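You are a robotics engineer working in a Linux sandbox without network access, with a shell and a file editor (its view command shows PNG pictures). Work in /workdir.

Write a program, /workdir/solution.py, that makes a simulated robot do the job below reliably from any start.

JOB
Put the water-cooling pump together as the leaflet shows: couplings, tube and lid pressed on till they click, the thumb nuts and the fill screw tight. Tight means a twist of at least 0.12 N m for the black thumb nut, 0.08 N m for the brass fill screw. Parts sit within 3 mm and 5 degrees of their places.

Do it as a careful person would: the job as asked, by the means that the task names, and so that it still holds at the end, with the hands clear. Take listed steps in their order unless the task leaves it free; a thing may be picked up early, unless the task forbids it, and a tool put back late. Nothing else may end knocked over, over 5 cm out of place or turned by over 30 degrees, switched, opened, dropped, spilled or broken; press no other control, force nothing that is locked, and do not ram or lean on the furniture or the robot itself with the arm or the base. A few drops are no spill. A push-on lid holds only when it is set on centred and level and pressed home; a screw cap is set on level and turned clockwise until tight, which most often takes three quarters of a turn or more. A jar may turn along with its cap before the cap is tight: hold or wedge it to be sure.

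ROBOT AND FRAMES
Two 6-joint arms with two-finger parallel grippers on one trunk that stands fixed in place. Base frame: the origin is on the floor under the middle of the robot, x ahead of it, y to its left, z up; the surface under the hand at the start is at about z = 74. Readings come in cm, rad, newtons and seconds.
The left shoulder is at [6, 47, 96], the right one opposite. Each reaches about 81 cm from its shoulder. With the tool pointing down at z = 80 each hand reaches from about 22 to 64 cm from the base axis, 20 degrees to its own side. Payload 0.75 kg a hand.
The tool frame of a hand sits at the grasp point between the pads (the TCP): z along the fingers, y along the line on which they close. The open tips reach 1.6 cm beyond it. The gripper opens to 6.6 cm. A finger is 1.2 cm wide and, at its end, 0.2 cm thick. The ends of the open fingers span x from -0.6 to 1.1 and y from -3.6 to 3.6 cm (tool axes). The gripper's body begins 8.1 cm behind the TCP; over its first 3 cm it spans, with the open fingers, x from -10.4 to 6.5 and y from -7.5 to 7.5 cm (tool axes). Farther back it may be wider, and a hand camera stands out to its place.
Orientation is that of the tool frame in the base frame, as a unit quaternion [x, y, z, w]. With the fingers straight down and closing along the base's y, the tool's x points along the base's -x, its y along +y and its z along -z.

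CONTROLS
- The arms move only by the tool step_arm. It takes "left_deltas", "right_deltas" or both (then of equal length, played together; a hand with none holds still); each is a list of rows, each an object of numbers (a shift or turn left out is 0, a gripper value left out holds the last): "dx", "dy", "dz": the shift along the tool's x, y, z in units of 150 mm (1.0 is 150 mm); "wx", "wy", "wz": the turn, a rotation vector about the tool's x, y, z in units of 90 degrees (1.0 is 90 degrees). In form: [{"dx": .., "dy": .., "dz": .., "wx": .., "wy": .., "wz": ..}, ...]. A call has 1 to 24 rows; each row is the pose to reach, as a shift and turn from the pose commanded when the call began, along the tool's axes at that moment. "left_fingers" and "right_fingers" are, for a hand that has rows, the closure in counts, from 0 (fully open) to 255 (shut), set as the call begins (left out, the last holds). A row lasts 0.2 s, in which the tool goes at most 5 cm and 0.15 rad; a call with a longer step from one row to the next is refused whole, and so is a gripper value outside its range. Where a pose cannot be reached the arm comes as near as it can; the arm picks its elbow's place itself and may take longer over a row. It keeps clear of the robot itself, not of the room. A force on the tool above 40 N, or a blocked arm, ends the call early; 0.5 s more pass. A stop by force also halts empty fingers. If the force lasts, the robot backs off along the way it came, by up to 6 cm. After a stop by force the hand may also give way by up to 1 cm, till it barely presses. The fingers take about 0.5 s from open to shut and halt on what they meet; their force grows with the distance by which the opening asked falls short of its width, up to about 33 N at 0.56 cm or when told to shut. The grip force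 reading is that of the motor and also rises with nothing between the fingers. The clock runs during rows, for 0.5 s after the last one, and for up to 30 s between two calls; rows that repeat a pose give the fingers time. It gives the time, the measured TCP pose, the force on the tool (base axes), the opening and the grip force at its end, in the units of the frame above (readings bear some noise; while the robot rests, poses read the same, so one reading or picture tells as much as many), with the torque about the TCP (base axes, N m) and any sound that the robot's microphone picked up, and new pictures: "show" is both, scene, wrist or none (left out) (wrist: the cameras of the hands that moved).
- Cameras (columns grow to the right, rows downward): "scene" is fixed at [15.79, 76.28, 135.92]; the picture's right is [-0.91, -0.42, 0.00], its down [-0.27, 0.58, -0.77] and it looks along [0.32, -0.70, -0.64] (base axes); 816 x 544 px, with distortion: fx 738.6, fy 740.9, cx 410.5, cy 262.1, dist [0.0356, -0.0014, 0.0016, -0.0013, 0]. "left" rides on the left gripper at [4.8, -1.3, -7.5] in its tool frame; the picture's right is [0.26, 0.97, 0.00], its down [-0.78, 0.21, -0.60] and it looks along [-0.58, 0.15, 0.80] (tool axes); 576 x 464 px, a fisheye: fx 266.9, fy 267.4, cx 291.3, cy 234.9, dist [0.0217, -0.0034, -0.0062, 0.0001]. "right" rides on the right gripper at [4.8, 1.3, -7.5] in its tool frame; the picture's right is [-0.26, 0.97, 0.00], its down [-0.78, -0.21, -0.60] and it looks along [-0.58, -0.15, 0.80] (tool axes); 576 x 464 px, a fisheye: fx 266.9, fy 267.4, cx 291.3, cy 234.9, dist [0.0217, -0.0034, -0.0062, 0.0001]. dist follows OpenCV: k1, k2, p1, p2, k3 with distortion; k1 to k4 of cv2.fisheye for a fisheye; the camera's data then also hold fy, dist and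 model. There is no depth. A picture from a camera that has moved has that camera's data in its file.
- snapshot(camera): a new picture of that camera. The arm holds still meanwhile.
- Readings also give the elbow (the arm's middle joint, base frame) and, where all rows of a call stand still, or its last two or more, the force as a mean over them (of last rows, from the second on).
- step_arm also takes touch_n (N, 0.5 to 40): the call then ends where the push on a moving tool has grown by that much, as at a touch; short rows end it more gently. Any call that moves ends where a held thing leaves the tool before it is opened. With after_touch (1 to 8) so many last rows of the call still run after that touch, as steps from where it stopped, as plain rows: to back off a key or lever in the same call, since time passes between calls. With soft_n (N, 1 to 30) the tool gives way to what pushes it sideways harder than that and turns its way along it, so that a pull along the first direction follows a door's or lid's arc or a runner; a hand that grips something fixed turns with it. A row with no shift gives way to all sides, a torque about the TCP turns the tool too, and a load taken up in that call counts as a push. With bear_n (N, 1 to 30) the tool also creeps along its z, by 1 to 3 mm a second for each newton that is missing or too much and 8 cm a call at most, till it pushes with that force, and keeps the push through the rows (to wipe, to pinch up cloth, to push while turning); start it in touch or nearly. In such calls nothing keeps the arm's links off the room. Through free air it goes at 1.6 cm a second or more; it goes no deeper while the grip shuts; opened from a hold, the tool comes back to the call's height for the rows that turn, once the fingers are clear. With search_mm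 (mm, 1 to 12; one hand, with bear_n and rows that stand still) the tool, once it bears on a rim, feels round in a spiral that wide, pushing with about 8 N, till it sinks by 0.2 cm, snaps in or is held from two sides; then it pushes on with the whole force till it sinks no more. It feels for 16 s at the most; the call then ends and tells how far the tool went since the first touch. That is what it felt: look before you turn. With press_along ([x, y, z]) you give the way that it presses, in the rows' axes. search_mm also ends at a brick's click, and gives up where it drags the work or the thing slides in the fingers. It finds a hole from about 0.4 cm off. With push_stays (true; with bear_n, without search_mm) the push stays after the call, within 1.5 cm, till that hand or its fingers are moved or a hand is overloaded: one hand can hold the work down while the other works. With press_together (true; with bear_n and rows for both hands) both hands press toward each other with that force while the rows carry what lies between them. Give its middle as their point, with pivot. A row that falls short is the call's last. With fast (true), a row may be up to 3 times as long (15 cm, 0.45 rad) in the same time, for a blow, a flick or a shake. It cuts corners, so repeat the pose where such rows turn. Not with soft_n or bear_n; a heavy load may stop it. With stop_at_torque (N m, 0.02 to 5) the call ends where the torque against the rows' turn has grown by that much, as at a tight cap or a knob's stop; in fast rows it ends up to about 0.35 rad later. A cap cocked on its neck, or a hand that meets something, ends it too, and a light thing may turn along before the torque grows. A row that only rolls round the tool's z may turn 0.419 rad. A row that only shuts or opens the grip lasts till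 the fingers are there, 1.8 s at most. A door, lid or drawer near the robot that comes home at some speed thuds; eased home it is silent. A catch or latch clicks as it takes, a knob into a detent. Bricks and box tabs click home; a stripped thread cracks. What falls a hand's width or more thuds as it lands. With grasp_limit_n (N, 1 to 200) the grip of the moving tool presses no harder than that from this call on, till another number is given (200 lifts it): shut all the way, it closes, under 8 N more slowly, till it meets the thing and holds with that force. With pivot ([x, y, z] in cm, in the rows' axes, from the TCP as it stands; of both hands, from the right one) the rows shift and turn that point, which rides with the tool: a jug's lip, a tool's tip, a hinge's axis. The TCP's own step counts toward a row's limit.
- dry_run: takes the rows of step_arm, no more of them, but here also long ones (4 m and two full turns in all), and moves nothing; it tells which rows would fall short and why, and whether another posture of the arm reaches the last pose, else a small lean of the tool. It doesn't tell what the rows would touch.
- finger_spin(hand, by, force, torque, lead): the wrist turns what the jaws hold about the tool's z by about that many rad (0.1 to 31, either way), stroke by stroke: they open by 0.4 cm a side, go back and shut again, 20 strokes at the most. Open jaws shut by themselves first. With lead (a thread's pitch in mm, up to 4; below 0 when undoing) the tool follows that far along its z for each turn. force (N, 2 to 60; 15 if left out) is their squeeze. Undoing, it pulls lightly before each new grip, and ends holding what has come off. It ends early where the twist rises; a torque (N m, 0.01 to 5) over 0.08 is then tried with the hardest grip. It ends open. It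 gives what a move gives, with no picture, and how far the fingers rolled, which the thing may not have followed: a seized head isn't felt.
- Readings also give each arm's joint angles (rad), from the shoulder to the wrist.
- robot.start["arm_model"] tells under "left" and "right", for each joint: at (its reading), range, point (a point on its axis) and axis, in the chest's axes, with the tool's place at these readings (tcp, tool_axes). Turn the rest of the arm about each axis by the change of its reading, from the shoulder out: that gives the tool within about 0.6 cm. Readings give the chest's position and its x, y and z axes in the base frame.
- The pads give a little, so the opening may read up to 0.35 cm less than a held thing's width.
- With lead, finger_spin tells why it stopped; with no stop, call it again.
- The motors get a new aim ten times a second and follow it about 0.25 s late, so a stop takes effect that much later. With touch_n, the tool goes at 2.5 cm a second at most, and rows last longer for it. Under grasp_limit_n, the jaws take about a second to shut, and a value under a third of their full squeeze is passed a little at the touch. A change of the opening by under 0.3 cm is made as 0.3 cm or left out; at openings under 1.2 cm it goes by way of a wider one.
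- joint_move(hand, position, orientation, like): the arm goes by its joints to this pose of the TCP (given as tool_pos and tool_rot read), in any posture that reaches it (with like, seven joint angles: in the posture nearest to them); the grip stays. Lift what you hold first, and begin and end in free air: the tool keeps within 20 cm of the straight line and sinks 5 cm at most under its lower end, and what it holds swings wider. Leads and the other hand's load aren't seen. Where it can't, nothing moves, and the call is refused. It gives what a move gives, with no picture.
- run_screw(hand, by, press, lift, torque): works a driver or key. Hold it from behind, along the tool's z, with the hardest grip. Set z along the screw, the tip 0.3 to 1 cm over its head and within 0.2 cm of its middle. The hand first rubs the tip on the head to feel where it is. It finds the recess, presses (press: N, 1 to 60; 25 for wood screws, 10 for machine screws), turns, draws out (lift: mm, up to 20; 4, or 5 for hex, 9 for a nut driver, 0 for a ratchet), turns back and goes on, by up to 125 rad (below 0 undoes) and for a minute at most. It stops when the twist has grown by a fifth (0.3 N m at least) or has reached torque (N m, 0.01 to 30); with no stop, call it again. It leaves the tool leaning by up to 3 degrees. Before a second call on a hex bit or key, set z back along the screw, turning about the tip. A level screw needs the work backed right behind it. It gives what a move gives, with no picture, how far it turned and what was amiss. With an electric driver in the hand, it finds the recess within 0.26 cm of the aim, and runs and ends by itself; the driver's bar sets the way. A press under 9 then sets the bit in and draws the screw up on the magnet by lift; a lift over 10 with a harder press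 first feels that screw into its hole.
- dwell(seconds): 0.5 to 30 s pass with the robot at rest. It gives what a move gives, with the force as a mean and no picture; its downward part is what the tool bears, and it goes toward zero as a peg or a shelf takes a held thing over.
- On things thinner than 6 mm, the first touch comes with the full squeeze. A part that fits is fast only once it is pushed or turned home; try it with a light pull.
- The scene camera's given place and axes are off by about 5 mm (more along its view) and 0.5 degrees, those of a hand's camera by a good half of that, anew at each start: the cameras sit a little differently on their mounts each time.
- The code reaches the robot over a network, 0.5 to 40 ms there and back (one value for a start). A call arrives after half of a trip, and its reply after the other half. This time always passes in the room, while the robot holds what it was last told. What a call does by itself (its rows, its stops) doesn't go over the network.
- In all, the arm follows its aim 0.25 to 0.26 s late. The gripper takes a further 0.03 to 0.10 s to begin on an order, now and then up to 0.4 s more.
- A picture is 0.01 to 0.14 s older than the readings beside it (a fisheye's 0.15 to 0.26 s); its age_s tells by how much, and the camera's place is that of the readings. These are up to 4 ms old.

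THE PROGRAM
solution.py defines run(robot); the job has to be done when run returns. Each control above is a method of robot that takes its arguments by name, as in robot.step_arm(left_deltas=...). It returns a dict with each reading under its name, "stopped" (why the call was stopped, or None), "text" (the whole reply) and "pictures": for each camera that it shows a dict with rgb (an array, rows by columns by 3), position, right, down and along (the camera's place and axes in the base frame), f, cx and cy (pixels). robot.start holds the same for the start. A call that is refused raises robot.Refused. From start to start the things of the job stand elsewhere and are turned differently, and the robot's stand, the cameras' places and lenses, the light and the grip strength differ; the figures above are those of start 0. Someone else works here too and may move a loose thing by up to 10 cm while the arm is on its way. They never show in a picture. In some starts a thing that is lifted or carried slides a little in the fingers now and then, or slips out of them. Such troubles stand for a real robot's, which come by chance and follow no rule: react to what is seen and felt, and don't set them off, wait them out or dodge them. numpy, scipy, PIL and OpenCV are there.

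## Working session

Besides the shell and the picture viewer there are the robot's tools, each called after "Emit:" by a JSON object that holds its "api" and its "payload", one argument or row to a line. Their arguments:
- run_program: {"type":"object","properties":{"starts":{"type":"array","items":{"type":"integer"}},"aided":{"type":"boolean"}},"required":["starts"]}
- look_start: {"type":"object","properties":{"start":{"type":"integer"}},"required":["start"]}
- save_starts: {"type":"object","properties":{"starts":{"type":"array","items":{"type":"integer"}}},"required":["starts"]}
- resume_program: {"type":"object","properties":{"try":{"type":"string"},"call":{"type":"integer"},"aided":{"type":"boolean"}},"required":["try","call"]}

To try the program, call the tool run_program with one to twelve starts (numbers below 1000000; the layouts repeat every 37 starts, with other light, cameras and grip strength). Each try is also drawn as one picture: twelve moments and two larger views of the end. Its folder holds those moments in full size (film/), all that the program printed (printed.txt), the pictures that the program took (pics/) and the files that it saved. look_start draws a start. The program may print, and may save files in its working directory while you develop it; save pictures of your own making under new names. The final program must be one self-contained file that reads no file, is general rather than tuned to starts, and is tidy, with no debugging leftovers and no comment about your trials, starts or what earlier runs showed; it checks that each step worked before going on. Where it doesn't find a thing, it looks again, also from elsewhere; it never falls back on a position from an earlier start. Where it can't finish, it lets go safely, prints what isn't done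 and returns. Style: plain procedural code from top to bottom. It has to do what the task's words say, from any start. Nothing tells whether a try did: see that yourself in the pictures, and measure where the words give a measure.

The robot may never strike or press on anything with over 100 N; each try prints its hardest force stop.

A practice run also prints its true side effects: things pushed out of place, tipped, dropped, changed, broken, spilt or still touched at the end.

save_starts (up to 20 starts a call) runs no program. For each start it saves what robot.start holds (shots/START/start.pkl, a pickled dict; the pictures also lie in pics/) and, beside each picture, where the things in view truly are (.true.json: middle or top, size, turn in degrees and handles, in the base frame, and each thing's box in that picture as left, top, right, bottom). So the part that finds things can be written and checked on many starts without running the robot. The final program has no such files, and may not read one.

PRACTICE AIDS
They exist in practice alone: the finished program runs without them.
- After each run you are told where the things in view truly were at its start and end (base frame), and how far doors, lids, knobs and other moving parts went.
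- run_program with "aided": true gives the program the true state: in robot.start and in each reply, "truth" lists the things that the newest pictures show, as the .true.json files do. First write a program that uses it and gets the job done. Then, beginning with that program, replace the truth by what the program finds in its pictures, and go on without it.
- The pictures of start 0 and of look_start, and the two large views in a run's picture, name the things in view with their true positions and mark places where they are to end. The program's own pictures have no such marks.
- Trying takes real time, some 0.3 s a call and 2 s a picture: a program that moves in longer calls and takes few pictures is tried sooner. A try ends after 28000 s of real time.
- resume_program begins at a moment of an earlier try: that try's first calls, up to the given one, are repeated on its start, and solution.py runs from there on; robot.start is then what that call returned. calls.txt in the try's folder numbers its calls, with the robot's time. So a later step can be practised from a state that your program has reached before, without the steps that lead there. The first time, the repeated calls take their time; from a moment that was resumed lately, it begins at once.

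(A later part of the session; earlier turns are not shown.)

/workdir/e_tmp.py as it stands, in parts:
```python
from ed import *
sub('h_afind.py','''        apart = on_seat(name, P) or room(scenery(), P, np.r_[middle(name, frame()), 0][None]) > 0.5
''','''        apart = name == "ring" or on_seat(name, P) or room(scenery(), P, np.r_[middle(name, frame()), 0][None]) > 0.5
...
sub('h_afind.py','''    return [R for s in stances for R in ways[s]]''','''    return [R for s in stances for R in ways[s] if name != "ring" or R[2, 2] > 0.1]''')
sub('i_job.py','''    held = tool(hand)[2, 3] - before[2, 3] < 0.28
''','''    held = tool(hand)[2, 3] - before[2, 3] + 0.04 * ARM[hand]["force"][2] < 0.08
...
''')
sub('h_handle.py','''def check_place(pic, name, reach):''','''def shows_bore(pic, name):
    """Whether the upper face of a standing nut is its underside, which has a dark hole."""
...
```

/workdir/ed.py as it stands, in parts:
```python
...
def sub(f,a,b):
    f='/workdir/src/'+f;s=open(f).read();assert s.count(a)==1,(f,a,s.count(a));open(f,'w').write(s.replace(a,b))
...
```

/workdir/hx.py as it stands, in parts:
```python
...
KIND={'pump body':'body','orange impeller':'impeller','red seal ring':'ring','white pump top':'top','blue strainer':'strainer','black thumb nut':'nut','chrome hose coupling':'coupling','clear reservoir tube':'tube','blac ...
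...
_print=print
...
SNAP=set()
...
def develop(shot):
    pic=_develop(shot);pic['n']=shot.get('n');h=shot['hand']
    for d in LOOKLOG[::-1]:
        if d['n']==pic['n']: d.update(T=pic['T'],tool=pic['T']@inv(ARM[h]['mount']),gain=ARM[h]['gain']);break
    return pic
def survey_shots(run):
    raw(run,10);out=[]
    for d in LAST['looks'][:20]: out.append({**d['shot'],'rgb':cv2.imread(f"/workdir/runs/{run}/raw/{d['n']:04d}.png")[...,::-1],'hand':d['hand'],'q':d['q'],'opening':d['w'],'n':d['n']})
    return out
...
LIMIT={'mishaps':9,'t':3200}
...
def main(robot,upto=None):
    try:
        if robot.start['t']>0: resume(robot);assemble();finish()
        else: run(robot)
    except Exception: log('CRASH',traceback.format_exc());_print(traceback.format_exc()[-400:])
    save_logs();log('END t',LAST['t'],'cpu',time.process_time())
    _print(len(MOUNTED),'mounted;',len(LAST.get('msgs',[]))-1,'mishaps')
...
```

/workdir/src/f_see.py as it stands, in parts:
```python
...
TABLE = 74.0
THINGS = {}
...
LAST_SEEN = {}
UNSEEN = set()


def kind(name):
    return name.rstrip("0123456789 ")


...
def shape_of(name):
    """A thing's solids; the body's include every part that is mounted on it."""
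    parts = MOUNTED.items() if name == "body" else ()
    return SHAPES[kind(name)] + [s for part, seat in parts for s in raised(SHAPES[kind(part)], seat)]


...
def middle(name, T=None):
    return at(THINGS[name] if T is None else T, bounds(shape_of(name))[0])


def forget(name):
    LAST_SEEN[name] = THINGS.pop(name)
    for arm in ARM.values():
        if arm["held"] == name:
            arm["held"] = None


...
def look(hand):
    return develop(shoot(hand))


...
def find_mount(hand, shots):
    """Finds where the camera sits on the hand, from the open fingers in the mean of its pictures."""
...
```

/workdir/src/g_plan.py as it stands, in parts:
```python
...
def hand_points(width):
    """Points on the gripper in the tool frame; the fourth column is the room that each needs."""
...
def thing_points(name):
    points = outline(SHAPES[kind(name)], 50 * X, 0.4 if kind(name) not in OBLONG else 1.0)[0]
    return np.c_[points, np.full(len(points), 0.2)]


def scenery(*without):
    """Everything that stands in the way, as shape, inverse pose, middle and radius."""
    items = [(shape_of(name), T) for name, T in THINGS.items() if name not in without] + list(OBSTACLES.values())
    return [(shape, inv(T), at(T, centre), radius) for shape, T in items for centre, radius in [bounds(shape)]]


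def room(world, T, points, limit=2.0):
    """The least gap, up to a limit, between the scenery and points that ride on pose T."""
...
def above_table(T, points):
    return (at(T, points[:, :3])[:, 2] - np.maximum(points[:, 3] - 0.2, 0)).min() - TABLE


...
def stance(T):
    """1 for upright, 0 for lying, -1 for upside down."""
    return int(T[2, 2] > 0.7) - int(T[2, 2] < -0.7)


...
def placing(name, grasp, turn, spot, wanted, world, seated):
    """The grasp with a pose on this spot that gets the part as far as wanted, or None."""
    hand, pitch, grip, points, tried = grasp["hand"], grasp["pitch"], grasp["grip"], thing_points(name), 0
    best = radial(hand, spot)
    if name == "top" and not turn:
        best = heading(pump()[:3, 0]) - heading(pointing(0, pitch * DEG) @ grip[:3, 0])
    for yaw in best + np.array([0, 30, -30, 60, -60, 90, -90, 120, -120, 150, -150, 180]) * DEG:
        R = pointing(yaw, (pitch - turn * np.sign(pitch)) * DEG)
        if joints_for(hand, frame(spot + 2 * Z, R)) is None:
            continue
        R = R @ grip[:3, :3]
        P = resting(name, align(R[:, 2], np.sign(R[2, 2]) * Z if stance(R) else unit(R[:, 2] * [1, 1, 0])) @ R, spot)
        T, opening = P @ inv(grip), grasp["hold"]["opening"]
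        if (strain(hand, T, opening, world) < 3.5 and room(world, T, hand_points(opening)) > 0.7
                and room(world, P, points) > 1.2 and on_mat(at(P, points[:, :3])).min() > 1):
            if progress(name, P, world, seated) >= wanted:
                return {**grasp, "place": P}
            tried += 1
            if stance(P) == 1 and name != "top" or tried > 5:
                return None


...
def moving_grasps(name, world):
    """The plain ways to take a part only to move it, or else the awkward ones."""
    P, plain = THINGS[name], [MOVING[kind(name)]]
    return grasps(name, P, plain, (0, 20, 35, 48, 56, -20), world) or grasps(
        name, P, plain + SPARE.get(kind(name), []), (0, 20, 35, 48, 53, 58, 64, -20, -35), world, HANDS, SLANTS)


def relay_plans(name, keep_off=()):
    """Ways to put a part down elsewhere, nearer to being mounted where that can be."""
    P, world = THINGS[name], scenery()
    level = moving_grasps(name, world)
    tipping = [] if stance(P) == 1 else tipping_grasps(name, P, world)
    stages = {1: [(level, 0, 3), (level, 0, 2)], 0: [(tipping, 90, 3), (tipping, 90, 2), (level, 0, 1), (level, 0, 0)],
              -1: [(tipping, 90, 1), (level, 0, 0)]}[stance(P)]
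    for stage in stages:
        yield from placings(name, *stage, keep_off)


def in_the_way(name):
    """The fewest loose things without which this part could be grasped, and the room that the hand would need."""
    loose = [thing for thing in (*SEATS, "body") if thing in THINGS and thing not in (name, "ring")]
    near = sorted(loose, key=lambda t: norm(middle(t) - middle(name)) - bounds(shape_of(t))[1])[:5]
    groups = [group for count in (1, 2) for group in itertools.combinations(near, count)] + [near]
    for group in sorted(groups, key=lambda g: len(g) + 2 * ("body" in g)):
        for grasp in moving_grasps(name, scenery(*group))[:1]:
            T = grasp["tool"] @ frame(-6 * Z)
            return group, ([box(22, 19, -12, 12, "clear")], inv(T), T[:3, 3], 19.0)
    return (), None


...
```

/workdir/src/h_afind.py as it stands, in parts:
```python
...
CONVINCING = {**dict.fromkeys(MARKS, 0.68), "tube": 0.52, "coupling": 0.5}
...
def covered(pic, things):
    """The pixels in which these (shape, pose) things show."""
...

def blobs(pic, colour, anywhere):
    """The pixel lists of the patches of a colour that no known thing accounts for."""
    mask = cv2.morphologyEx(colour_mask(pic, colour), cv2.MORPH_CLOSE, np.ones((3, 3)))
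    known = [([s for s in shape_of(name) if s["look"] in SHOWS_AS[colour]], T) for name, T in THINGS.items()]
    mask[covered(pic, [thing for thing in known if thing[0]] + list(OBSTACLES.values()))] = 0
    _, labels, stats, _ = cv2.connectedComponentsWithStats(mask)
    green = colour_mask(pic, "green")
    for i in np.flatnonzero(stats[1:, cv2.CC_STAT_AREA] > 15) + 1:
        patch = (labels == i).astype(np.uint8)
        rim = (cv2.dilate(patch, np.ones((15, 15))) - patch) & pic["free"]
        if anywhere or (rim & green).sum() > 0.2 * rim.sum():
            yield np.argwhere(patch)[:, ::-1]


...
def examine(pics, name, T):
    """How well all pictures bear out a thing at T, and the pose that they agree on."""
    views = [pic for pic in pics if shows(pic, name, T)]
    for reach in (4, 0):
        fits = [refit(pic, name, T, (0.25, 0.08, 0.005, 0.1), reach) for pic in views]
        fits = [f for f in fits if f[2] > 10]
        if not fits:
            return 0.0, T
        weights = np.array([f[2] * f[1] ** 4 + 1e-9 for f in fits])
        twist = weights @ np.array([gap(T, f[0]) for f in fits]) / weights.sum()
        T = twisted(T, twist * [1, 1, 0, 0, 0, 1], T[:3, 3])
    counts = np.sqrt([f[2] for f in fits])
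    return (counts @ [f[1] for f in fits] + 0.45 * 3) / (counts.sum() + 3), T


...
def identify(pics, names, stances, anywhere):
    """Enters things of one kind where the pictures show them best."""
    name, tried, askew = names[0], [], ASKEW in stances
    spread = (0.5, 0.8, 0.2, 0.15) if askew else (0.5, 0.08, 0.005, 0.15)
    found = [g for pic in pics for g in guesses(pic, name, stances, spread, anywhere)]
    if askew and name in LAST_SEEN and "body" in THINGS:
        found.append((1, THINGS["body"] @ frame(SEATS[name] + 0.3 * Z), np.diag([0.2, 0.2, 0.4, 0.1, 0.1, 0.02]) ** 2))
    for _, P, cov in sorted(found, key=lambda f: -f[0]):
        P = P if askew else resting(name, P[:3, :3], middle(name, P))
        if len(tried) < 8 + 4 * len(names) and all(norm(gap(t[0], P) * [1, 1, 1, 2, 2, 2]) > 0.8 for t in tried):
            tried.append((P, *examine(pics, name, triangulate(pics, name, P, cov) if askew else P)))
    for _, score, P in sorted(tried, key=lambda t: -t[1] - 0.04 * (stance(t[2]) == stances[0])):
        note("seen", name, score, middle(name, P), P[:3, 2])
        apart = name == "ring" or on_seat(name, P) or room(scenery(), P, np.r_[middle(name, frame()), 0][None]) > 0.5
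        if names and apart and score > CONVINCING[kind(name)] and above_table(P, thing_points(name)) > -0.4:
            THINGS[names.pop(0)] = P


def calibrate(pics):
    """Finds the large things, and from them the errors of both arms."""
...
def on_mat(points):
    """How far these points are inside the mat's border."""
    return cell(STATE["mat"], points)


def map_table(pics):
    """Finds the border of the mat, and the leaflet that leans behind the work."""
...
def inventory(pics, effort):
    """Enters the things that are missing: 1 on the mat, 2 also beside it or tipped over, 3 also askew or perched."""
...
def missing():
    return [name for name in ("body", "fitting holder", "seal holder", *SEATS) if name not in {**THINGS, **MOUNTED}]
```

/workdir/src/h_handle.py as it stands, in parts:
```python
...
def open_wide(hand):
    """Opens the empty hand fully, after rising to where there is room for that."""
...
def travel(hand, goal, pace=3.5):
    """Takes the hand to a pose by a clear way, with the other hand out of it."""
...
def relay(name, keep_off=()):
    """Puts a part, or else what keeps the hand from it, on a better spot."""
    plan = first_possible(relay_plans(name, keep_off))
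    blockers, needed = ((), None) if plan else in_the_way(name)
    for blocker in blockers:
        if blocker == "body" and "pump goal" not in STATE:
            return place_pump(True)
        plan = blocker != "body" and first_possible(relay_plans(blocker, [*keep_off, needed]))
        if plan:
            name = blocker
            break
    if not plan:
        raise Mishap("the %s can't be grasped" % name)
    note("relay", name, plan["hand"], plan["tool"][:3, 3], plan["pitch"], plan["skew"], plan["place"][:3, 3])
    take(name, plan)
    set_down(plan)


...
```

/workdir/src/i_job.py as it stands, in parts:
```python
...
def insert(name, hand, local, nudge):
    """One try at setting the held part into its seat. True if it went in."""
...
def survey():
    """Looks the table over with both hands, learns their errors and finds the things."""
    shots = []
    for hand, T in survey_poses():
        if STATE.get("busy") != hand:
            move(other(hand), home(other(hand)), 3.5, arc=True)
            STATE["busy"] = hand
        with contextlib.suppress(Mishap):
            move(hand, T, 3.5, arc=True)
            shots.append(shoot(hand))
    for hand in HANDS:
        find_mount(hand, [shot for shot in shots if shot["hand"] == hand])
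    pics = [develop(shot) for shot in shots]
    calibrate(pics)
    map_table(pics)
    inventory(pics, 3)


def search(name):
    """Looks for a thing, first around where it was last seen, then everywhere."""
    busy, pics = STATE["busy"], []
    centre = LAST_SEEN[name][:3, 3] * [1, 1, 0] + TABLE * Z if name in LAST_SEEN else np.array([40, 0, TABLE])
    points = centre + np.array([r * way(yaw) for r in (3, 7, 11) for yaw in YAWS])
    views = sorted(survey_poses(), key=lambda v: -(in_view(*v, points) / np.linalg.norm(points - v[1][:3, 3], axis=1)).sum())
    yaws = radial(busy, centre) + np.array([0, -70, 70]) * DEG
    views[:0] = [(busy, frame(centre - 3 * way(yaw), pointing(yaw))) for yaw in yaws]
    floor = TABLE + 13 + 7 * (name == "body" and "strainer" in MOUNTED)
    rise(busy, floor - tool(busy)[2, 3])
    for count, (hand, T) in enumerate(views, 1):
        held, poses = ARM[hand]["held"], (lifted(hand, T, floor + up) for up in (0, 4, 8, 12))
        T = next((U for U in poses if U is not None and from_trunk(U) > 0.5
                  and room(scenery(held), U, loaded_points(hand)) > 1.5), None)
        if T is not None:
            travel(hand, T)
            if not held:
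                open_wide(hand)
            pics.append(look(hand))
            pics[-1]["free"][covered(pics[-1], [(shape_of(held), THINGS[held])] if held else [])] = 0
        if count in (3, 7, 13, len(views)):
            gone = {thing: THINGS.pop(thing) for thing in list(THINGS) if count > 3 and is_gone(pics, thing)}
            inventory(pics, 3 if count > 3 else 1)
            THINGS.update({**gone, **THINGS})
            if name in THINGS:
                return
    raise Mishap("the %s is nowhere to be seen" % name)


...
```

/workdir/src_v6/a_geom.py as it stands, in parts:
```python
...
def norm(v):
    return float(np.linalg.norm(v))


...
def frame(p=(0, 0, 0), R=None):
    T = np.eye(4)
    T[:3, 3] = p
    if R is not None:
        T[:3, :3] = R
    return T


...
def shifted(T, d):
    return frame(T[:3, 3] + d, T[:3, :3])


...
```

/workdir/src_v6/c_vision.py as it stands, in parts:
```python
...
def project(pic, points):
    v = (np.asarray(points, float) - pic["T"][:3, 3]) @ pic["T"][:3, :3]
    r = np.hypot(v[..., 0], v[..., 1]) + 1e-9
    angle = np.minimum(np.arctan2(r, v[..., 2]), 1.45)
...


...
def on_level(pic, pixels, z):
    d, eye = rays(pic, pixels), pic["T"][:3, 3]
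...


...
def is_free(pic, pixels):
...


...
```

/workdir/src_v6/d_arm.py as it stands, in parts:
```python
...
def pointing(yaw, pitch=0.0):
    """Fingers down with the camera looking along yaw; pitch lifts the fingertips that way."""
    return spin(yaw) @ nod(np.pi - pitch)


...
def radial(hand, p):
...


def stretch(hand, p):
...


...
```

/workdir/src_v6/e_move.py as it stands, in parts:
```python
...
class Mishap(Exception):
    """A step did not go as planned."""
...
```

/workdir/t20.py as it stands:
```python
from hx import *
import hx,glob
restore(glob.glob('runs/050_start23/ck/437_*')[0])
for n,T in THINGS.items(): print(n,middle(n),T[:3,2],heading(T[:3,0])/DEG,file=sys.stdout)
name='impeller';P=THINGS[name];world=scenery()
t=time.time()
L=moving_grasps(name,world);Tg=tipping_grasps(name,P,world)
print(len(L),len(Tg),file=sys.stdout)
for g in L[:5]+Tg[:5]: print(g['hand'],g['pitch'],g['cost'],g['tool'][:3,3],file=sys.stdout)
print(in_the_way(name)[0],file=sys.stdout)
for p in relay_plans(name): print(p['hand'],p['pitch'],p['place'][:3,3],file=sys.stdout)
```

View /workdir/v/a.png

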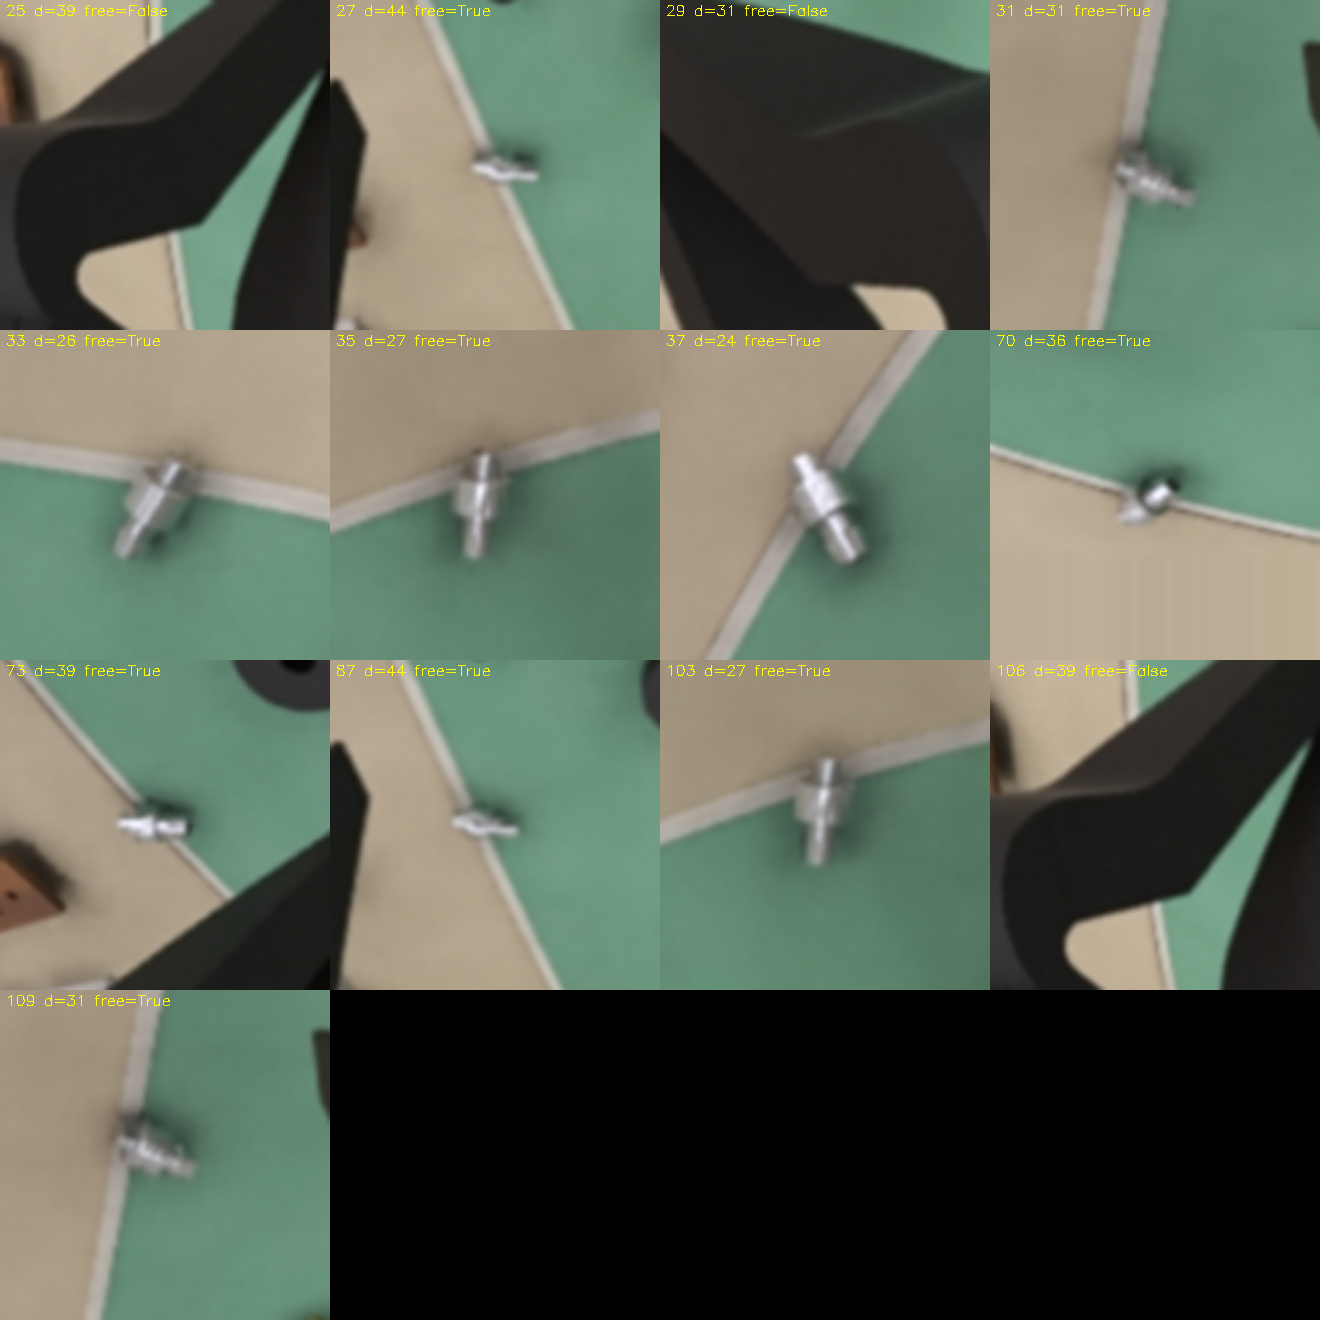

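```bash
cd /workdir && python - <<'E'
from ed import *
sub('h_afind.py','''def blobs(pic, colour, anywhere):''','''def strip_border(pic, mask):
    """Takes the mat's white border out of a mask, except where something thicker lies on it."""
    index, thick = np.nonzero(mask), np.zeros_like(mask)
    points = on_level(pic, np.c_[index[::-1]], TABLE)
    scale = np.linalg.norm(points - pic["T"][:3, 3], axis=1) / pic["f"]
    thick[index] = cv2.distanceTransform(mask, cv2.DIST_L2, 5)[index] * scale > 0.58
    mask[index] = cv2.dilate(thick, np.ones((11, 11)))[index] | (np.abs(on_mat(points) + 0.5) > 1.4)


def blobs(pic, colour, anywhere):''')
sub('h_afind.py','''    _, labels, stats, _ = cv2.connectedComponentsWithStats(mask)
    green = colour_mask''','''    if colour == "grey" and mask.any():
        strip_border(pic, mask)
    _, labels, stats, _ = cv2.connectedComponentsWithStats(mask)
    green = colour_mask''')
sub('g_plan.py','''        T, opening = P @ inv(grip), grasp["hold"]["opening"]
        if (strain''','''        T, opening = P @ inv(grip), grasp["hold"]["opening"]
        if not wanted:  # what was taken from a perch may have to drop a little
            T = shifted(T, np.clip(0.05 - above_table(T, hand_points(opening)), 0, 0.9) * Z)
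        if (strain''')
sub('g_plan.py','''    stages = {1: [(level, 0, 3), (level, 0, 2)], 0: [(tipping, 90, 3), (tipping, 90, 2), (level, 0, 1), (level, 0, 0)],
              -1: [(tipping, 90, 1), (level, 0, 0)]}[stance(P)]
    for stage in stages:''','''    stages = {1: [(level, 0, 3), (level, 0, 2)], 0: [(tipping, 90, 3), (tipping, 90, 2), (level, 0, 1)],
              -1: [(tipping, 90, 1)]}[stance(P)]
    for stage in stages + [(level, 0, 0)]:''')
sub('g_plan.py','''        for grasp in moving_grasps(name, scenery(*group))[:1]:
            T = grasp["tool"] @ frame(-6 * Z)
            return group, ([box(22, 19, -12, 12, "clear")], inv(T), T[:3, 3], 19.0)''','''        for grasp in moving_grasps(name, scenery(*group)):
            if room(scenery(), grasp["tool"], hand_points(grasp["opening"])) < 0:
                T = grasp["tool"] @ frame(-6 * Z)
                return group, ([box(22, 19, -12, 12, "clear")], inv(T), T[:3, 3], 19.0)''')
E
python t20.py | tail -8; cat an36.py | head -40; cat sv.py | head -30; ls runs | tr '\n' ' '
```

```text
right -34 4.237560635000536 [ 34.15 -16.65  75.68]
right 48 4.308314068666979 [ 34.09 -16.31  75.98]
right 52 4.541566955617101 [ 34.1  -16.37  75.94]
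right 56 4.744724964830414 [ 34.11 -16.43  75.9 ]
('body',)
right 48 [ 31.   -24.    76.33]
right 35 [ 31.   -24.    76.33]
right 20 [ 31.   -24.    76.33]
from sv import *
verbose=len(sys.argv)>1
if not verbose: dv.note=lambda *a:None
for s in eval(sys.argv[1]) if verbose else SV:
    D,pics=fresh_pics(s);t0=time.time();dv.calibrate(pics);t1=time.time();map_table(pics)
    t2=time.time();inventory(pics);print(s,missing(),compare(D),np.round([t1-t0,t2-t1,time.time()-t2]),flush=True)
from ex import *
import dv
SV=[130,131,132,133,123,114,136,107,105,111,113,125]
def load_survey(s,run='037'):
    D=pickle.load(open(f'/workdir/runs/{run}_start{s}/survey.pkl','rb'));st=D['start']
    THINGS.clear();STATE.pop('mat',0);MOUNTED.clear();OBSTACLES.clear();SIGHTINGS.clear()
    for h in HANDS: read_arm_model(st,h)
    read(st);L=list(st['truth'])
    for v in D['views']:
        for t in v['truth']:
            if not any(o['name']==t['name'] and o['centre']==t['centre'] for o in L): L.append(t)
    D['L']=L;D['truth']=from_truth(L)
    return D
def truth_calibrated(s):
    D=load_survey(s)
    for h in HANDS: sc,M=find_mount(h,D['start']['pictures'][h]);ARM[h]['mount']=ARM[h]['seen mount']=M
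    THINGS.update(D['truth']);pics=[]
    for v in D['views']:
        h=v['hand'];pic=develop(v['hand'],v['shot']);T=forward(h,v['q']);pic.update(hand=h,q=v['q'],T=T@ARM[h]['mount']);hide_fingers(pic,T,v['w']);pics.append(pic)
    for it in range(3):
        S=[]
        for pic in pics:
            h=pic['hand'];pic['T']=forward(h,pic['q']+ARM[h]['zero'])@ARM[h]['mount']
            for n in('body','top','fitting holder','seal holder','impeller','lid'):
                if n not in THINGS or not is_free(pic,project(pic,middle(n))[None])[0] or norm(middle(n)-pic['T'][:3,3])>45: continue
                T,sc,k,cov=refit(pic,n,THINGS[n],(2,1,.06,.08),40 if it==0 else 6)
                if sc>.6 and k>25: S.append(sighting(pic,n,T,cov))
        THINGS.update(adjust(S,THINGS,HANDS))
    for pic in pics: h=pic['hand'];pic['T']=forward(h,pic['q']+ARM[h]['zero'])@ARM[h]['mount']
    return D,pics,S
003_start0 004_start0 005_start0 005_start2 005_start27 005_start7 006_start39 006_start7 007_start7 008_start7 009_start7 010_start7 011_start7 012_start7 013_start7 014_start2 014_start7 015_start7 016_start7 017_start2 018_start7 019_start7 020_start7 021_start7 022_start7 023_start7 024_start7 025_start7 026_start7 027_start7 028_start7 029_start7 030_start7 031_start7 032_start7 033_start7 034_start7 035_start7 036_start7 037_start105 037_start107 037_start111 037_start113 037_start114 037_start123 037_start125 037_start130 037_start131 037_start132 037_start133 037_start136 038_start2 038_start27 038_start7 039_start7 040_start7 041_start1 041_start10 041_start11 041_start12 041_start2 041_start27 041_start3 041_start4 041_start5 041_start6 041_start8 041_start9 042_start6 043_start11 043_start12 043_start2 043_start9 044_start2 044_start3 044_start6 044_start9 045_start25 046_start20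 046_start25 046_start3 046_start33 047_start13 047_start14 047_start16 047_start17 048_start13 048_start15 048_start18 048_start19 049_start1 049_start10 049_start12 049_start16 049_start20 049_start25 049_start27 049_start8 050_start21 050_start22 050_start23 050_start24 050_start26 050_start28 050_start29 050_start30 
```

```bash
cd /workdir && cat > t24.py <<'E'
# re-run the survey analysis offline: t24.py RUN...
from hx import *
import hx
P=lambda *a:hx._print(*a,flush=True)
for run in sys.argv[1:]:
    shots=survey_shots(run);L=hx.LAST['looks'];seenlog=[]
    hx.note=lambda *a:seenlog.append(a) if a[0]=='seen' else None
    truth=[]
    for d in L[:20]:
        for t in d['truth'] or []:
            if not any(o['name']==t['name'] and o['centre']==t['centre'] for o in truth): truth.append(t)
    THINGS.clear();MOUNTED.clear();OBSTACLES.clear();LAST_SEEN.clear();TURNED.clear();STATE.pop('mat',0)
    for h in HANDS: ARM[h].update(zero=np.zeros(6),held=None);find_mount(h,[s for s in shots if s['hand']==h])
    t0=time.process_time();pics=[develop(s) for s in shots];calibrate(pics);map_table(pics);inventory(pics,3)
    errs=[]
    for n in THINGS:
        C=[t for t in truth if KIND.get(t['name'])==kind(n)]
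        e=min([norm(np.array(t['centre'][:2])-middle(n)[:2]) for t in C],default=99)
        if e>1.0: errs.append((n,round(e,1)))
    rep={}
    for a in seenlog:
        k=kind(a[1]);true=any(KIND.get(t['name'])==k and norm(np.array(t['centre'][:2])-a[3][:2])<1.5 for t in truth)
        rep.setdefault(k,{}).setdefault(true,[]).append((round(a[2],2),tuple(a[3][:2].round())))
    s=''
    for k in ('coupling','tube'):
        best={}
        for sc,xy in rep.get(k,{}).get(True,[]):
            key=next((q for q in best if norm(np.array(q)-xy)<3),xy);best[key]=max(best.get(key,0),sc)
        s+=f" {k} {[float(v) for v in best.values()]} false {max([x[0] for x in rep.get(k,{}).get(False,[])],default=0)}"
    P(run,missing(),errs,s,round(time.process_time()-t0))
E
(timeout 560 python t24.py 050_start29 050_start22 049_start12 050_start21 050_start23 050_start24 050_start26 050_start28 050_start30 049_start1 049_start10 049_start16 > o1.txt 2>&1 &  timeout 560 python t24.py 049_start20 049_start25 049_start27 049_start8 048_start13 048_start15 048_start18 048_start19 047_start14 047_start17 046_start33 046_start3 044_start2 044_start6 044_start9 043_start11 > o2.txt 2>&1; wait); cat o1.txt o2.txt
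```

```text
050_start29 [] []  coupling [0.64, 0.64] false 0 tube [0.73] false 0.52 31
050_start22 [] []  coupling [0.72, 0.72] false 0 tube [0.75] false 0.52 29
049_start12 [] []  coupling [0.72, 0.62] false 0 tube [0.71] false 0.27 28
050_start21 [] []  coupling [0.67, 0.66] false 0 tube [0.75] false 0.39 28
050_start23 [] []  coupling [0.73, 0.68] false 0 tube [0.86] false 0.49 30
050_start24 [] []  coupling [0.75, 0.71] false 0.31 tube [0.77] false 0.47 33
050_start26 [] []  coupling [0.72, 0.7] false 0 tube [0.72] false 0.37 33
050_start28 [] []  coupling [0.7, 0.7] false 0 tube [0.8] false 0.1 28
050_start30 [] []  coupling [0.74, 0.65] false 0 tube [0.7] false 0.52 26
049_start1 [] []  coupling [0.76, 0.72] false 0 tube [0.72] false 0.57 26
049_start10 [] []  coupling [0.65, 0.52] false 0.51 tube [0.6] false 0.56 28
049_start16 [] []  coupling [0.66, 0.63] false 0 tube [0.69] false 0.47 27
049_start20 [] [('lid', 1.2), ('strainer', 1.1), ('nut 1', 1.1)]  coupling [0.66, 0.63] false 0 tube [0.78] false 0 25
049_start25 [] []  coupling [0.72, 0.71] false 0 tube [0.72] false 0.38 33
049_start27 [] []  coupling [0.74, 0.71] false 0.25 tube [0.79] false 0.38 27
049_start8 [] []  coupling [0.63, 0.57] false 0.37 tube [0.75] false 0.35 33
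048_start13 [] []  coupling [0.69, 0.65] false 0 tube [0.77] false 0 26
048_start15 [] []  coupling [0.66, 0.65] false 0 tube [0.8] false 0.42 28
048_start18 [] []  coupling [0.67, 0.63] false 0 tube [0.79] false 0.4 29
048_start19 [] []  coupling [0.72, 0.61] false 0 tube [0.68] false 0.56 29
047_start14 [] []  coupling [0.7, 0.65] false 0 tube [0.78] false 0.18 27
047_start17 [] []  coupling [0.73, 0.72] false 0 tube [0.81] false 0.43 25
046_start33 [] [('top', 1.2), ('screw', 1.1), ('strainer', 1.2), ('nut 3', 1.0), ('nut 4', 1.4)]  coupling [0.69, 0.67] false 0.46 tube [0.74] false 0.36 32
046_start3 [] []  coupling [0.64, 0.64] false 0.48 tube [0.78] false 0.38 30
044_start2 [] []  coupling [0.66, 0.65] false 0.31 tube [0.79] false 0 29
044_start6 [] []  coupling [0.73, 0.65] false 0 tube [0.72] false 0.44 31
044_start9 [] []  coupling [0.67, 0.66] false 0 tube [0.69] false 0.2 26
043_start11 [] []  coupling [0.72, 0.67] false 0 tube [0.77] false 0 28
```

```bash
cd /workdir && cat > t25.py <<'E'
from hx import *
import hx
P=lambda *a:hx._print(*a,flush=True)
run=sys.argv[1];part=sys.argv[2]
shots=survey_shots(run);seenlog=[]
hx.note=lambda *a:seenlog.append(a) if a[0]=='seen' else None
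THINGS.clear();MOUNTED.clear();OBSTACLES.clear();LAST_SEEN.clear();TURNED.clear();STATE.pop('mat',0)
for h in HANDS: ARM[h].update(zero=np.zeros(6),held=None);find_mount(h,[s for s in shots if s['hand']==h])
pics=[develop(s) for s in shots];calibrate(pics);map_table(pics);inventory(pics,3)
P([(t['centre'],t['yaw']) for t in hx.LAST['looks'][0]['truth'] if part in t['name']])
spots_=[]
for a in seenlog:
    if kind(a[1])==part:
        P(a[1:])
        if all(norm(a[3]-s)>2 for s in spots_): spots_.append(a[3])
rows=[]
for p in spots_[:4]:
    ims=[]
    for pic in sorted([pic for pic in pics if is_free(pic,project(pic,p[None]))[0]],key=lambda pic:norm(pic['T'][:3,3]-p))[:6]:
        im=cv2.resize(cv2.getRectSubPix(pic['rgb'][...,::-1].copy(),(80,80),tuple(map(float,project(pic,p)))),(240,240),interpolation=cv2.INTER_CUBIC)
        cv2.putText(im,f"{p[:2].round()} d={norm(p-pic['T'][:3,3]):.0f}",(5,15),0,.5,(0,255,255),1);ims.append(im)
    rows.append(np.hstack(ims+[ims[0]*0]*(6-len(ims))))
cv2.imwrite('v/a.png',np.vstack(rows))
E
python t25.py 049_start10 coupling
```

```text
[([36.4, 10.5, 74.9], 131.0), ([32.7, 15.6, 74.9], -160.0)]
('coupling 1', np.float64(0.6483771978669678), array([36.61, 10.29, 74.85]), array([-0.63,  0.77, -0.  ]))
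('coupling 1', np.float64(0.6425628448881662), array([36.6 , 10.28, 74.85]), array([-0.61,  0.79,  0.  ]))
('coupling 1', np.float64(0.520888376422811), array([32.85, 15.66, 74.85]), array([-0.88, -0.48, -0.  ]))
('coupling 1', np.float64(0.5113680405097867), array([36.62, 10.18, 74.85]), array([ 0.59, -0.8 , -0.  ]))
('coupling 1', np.float64(0.5092613613835402), array([32.84, 15.6 , 74.86]), array([-0.98, -0.21,  0.  ]))
('coupling 1', np.float64(0.5058232264688585), array([76.16, -8.12, 74.86]), array([-0.45,  0.89,  0.  ]))
('coupling 1', np.float64(0.49381905630285683), array([32.99, 15.59, 74.85]), array([-1.  ,  0.05, -0.  ]))
('coupling 1', np.float64(0.48861525797169286), array([74.63, -7.67, 74.85]), array([ 0.5 ,  0.87, -0.  ]))
('coupling 1', np.float64(0.46951663386235487), array([36.77, 10.36, 74.85]), array([ 0.45, -0.89,  0.  ]))
('coupling 1', np.float64(0.4336039407688371), array([36.93, 10.12, 74.85]), array([ 0.43, -0.9 , -0.  ]))
('coupling 1', np.float64(0.41546985159052535), array([32.95, 15.65, 74.86]), array([0.77, 0.64, 0.  ]))
('coupling 1', np.float64(0.34512444413067567), array([71.39, -6.24, 74.85]), array([ 1. , -0.1,  0. ]))
```

View /workdir/v/a.png

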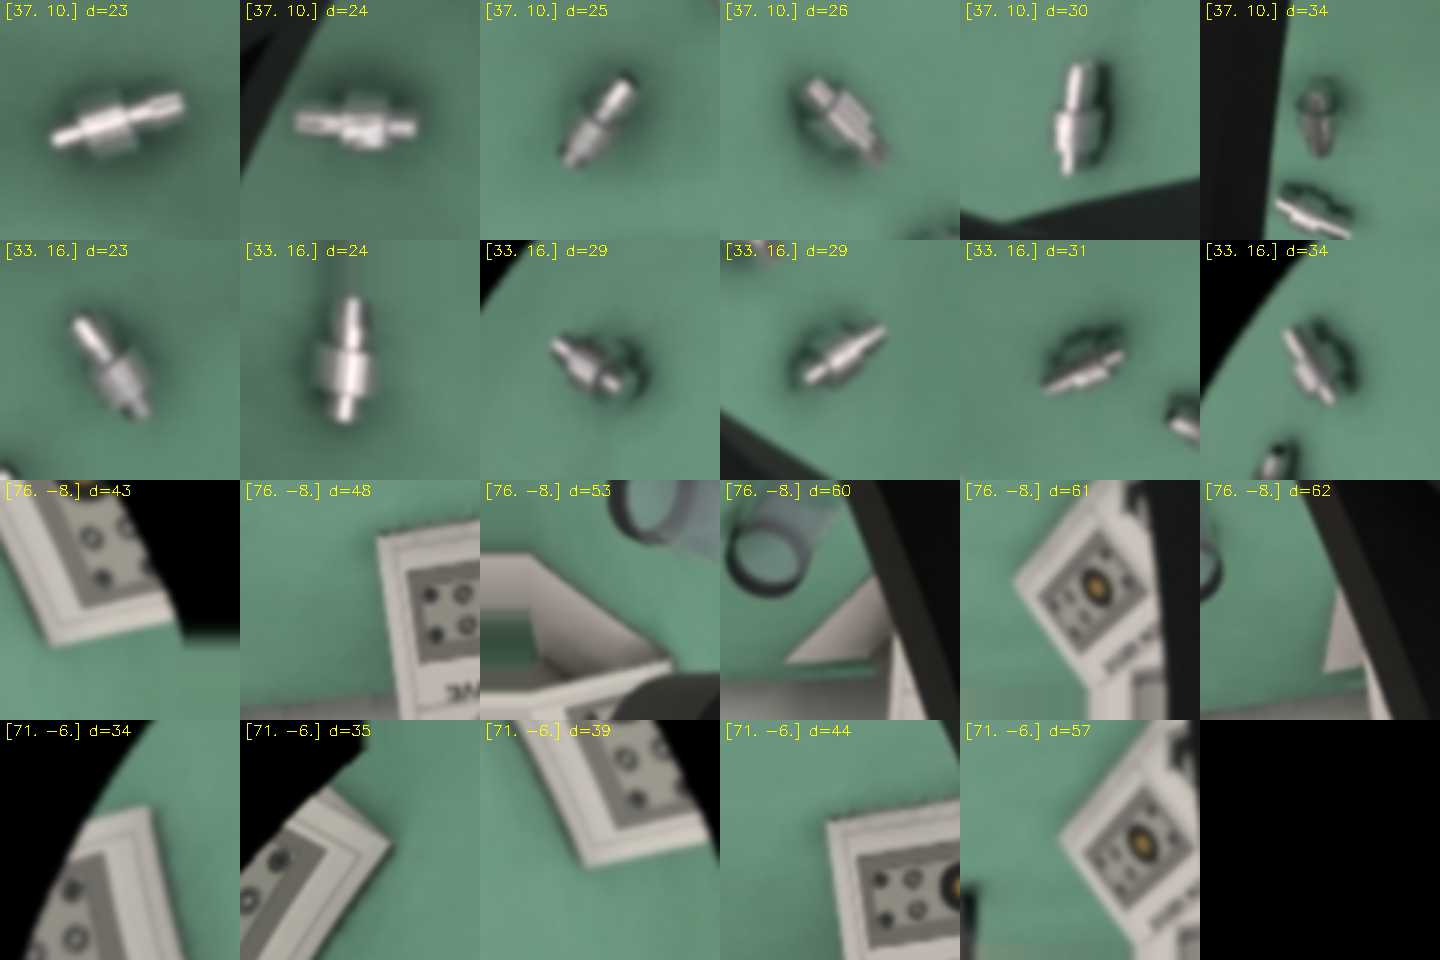

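```bash
cd /workdir && python - <<'E'
from ed import *
sub('h_afind.py','+ 0.45 * 3) / (counts.sum() + 3)','+ 0.35 * 3) / (counts.sum() + 3)')
sub('h_afind.py','''        if names and apart and score > CONVINCING[kind(name)] and above_table(P, thing_points(name)) > -0.4:
            THINGS[names.pop(0)] = P''','''        if names and apart and above_table(P, thing_points(name)) > -0.4:
            if score > CONVINCING[kind(name)]:
                HUNCHES.pop(names[0], None)
                THINGS[names.pop(0)] = P
            elif score > HUNCHES.get(names[0], (0.3, None))[0]:
                HUNCHES[names[0]] = (score, P)''')
sub('f_see.py','''UNSEEN = set()
''','''HUNCHES = {}
UNSEEN = set()
''')
sub('f_see.py','''    LAST_SEEN[name] = THINGS.pop(name)
''','''    LAST_SEEN[name] = THINGS.pop(name)
    HUNCHES.pop(name, None)
''')
sub('i_job.py','''    """Looks for a thing, first around where it was last seen, then everywhere."""
    busy, pics = STATE["busy"], []
    centre = LAST_SEEN[name][:3, 3] * [1, 1, 0] + TABLE * Z if name in LAST_SEEN else np.array([40, 0, TABLE])
''','''    """Looks for a thing, first around where it seemed to be or was last seen, then everywhere."""
    likely = HUNCHES.pop(name, (0, LAST_SEEN.get(name, frame(40 * X))))[1]
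    centre, busy, pics = np.r_[likely[:2, 3], TABLE], STATE["busy"], []
''')
sub('h_handle.py','''    if not plan:
        raise Mishap("the %s can't be grasped" % name)''','''    if not plan:
        forget(name)
        raise Mishap("the %s can't be grasped" % name)''')
E
sed -n '/^def search/,/^def recover/p' src/i_job.py
```

```text
def search(name):
    """Looks for a thing, first around where it seemed to be or was last seen, then everywhere."""
    likely = HUNCHES.pop(name, (0, LAST_SEEN.get(name, frame(40 * X))))[1]
    centre, busy, pics = np.r_[likely[:2, 3], TABLE], STATE["busy"], []
    points = centre + np.array([r * way(yaw) for r in (3, 7, 11) for yaw in YAWS])
    views = sorted(survey_poses(), key=lambda v: -(in_view(*v, points) / np.linalg.norm(points - v[1][:3, 3], axis=1)).sum())
    yaws = radial(busy, centre) + np.array([0, -70, 70]) * DEG
    views[:0] = [(busy, frame(centre - 3 * way(yaw), pointing(yaw))) for yaw in yaws]
    floor = TABLE + 13 + 7 * (name == "body" and "strainer" in MOUNTED)
    rise(busy, floor - tool(busy)[2, 3])
    for count, (hand, T) in enumerate(views, 1):
        held, poses = ARM[hand]["held"], (lifted(hand, T, floor + up) for up in (0, 4, 8, 12))
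        T = next((U for U in poses if U is not None and from_trunk(U) > 0.5
                  and room(scenery(held), U, loaded_points(hand)) > 1.5), None)
        if T is not None:
            travel(hand, T)
            if not held:
                open_wide(hand)
            pics.append(look(hand))
            pics[-1]["free"][covered(pics[-1], [(shape_of(held), THINGS[held])] if held else [])] = 0
        if count in (3, 7, 13, len(views)):
            gone = {thing: THINGS.pop(thing) for thing in list(THINGS) if count > 3 and is_gone(pics, thing)}
            inventory(pics, 3 if count > 3 else 1)
            THINGS.update({**gone, **THINGS})
            if name in THINGS:
                return
    raise Mishap("the %s is nowhere to be seen" % name)


def recover():
```

```bash
cd /workdir && python - <<'E'
from ed import *
sub('i_job.py','''    yaws = radial(busy, centre) + np.array([0, -70, 70]) * DEG
    views[:0] = [(busy, frame(centre - 3 * way(yaw), pointing(yaw))) for yaw in yaws]
''','''    near = min(HANDS, key=lambda hand: max(stretch(hand, centre), 60 + (hand != busy)))
    yaws = radial(near, centre) + np.array([0, -70, 70]) * DEG
    views[:0] = [(near, frame(centre - 3 * way(yaw), pointing(yaw))) for yaw in yaws]
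''')
sub('i_job.py','''        if T is not None:
            travel(hand, T)
            if not held:
                open_wide(hand)
            pics.append(look(hand))
            pics[-1]["free"][covered(pics[-1], [(shape_of(held), THINGS[held])] if held else [])] = 0
''','''        with contextlib.suppress(Mishap):
            if T is not None:
                travel(hand, T)
                if not held:
                    open_wide(hand)
                pics.append(look(hand))
                pics[-1]["free"][covered(pics[-1], [(shape_of(held), THINGS[held])] if held else [])] = 0
''')
E
cat > solution.py <<'E'
import sys; sys.path.insert(0,'/workdir'); import hx
def run(robot):
    hx.SNAP.update(('clicked','squeezed')); hx.LIMIT.update(mishaps=12,t=3600); hx.main(robot)
E
cp -r src src_v7; timeout 500 python t24.py 049_start10 050_start29 049_start8; timeout 300 python pl.py 'range(0,37,6)' 1 2>&1 | tail -8; df -h /workdir | tail -1; free -m | head -2; which pyflakes; python -m pyflakes --version; python -m flake8 --version; python -m pylint --version
```

```text
049_start10 [] []  coupling [0.64, 0.52] false 0.48 tube [0.6] false 0.54 22
050_start29 [] []  coupling [0.64, 0.63] false 0 tube [0.72] false 0.52 23
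049_start8 [] []  coupling [0.63, 0.56] false 0.36 tube [0.75] false 0.34 25
L0  [40.  5.]->[33.  6.]l0 0deg c4.3 [2s] iL rL tL n.rL n.lL nL nL c.r^L c.r.r^.rL s.rL t.r^L l.lL s.rL [] 6s
L6  [53. 18.]->[51. 24.]l0 22deg c5.5 [2s] iL rL tL n.rL n.rL n.rL n.rL c.r^L c.r.r^L s.rL t.l^L l.rL s.rL [] 5s
L12 scr.l [47. 10.]->[41. 12.]l0 68deg c4.9 [4s] iL rL tL n.rL n.rL n.rL n.rL c.l^L c.r^L s.lL t.r^L l.rL sL [] 6s
L18 str.rlid.l [ 43. -20.]->[33. -4.]r0 45deg c2.0 [2s] iL rL tL n.rR nR nR nR c.r.r^R c.r.r^R sR t.l^L lL sR [] 4s
L24  c4.7 [0s] i.lL rL tL n.rL n.rL n.rL n.rL c.l.l^L c.l.l^L sL t.r^L l.rL sL [] 3s
L30  [38. -7.]->[29. -4.]r0 0deg c3.3 [1s] i.lL rL tL n.rR nR nR n.rR c.r^R c.r.r^R s.lL t.r^R lR sR [] 3s
L36  [54. 26.]->[49. 26.]l0 0deg c2.7 [1s] iL rL tL n.rL nL nL nL c.l.l^L c.l.l^L sL t.l^L l.rL sL [] 3s
/dev/vda        252G   11G   71G  13% /
               total        used        free      shared  buff/cache   available
Mem:            3984         371        3439          13         439        3612which: no pyflakes in (/usr/local/sbin:/usr/local/bin:/usr/sbin:/usr/bin:/sbin:/bin)
python3.13: No module named pyflakes
python3.13: No module named flake8
python3.13: No module named pylint
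```

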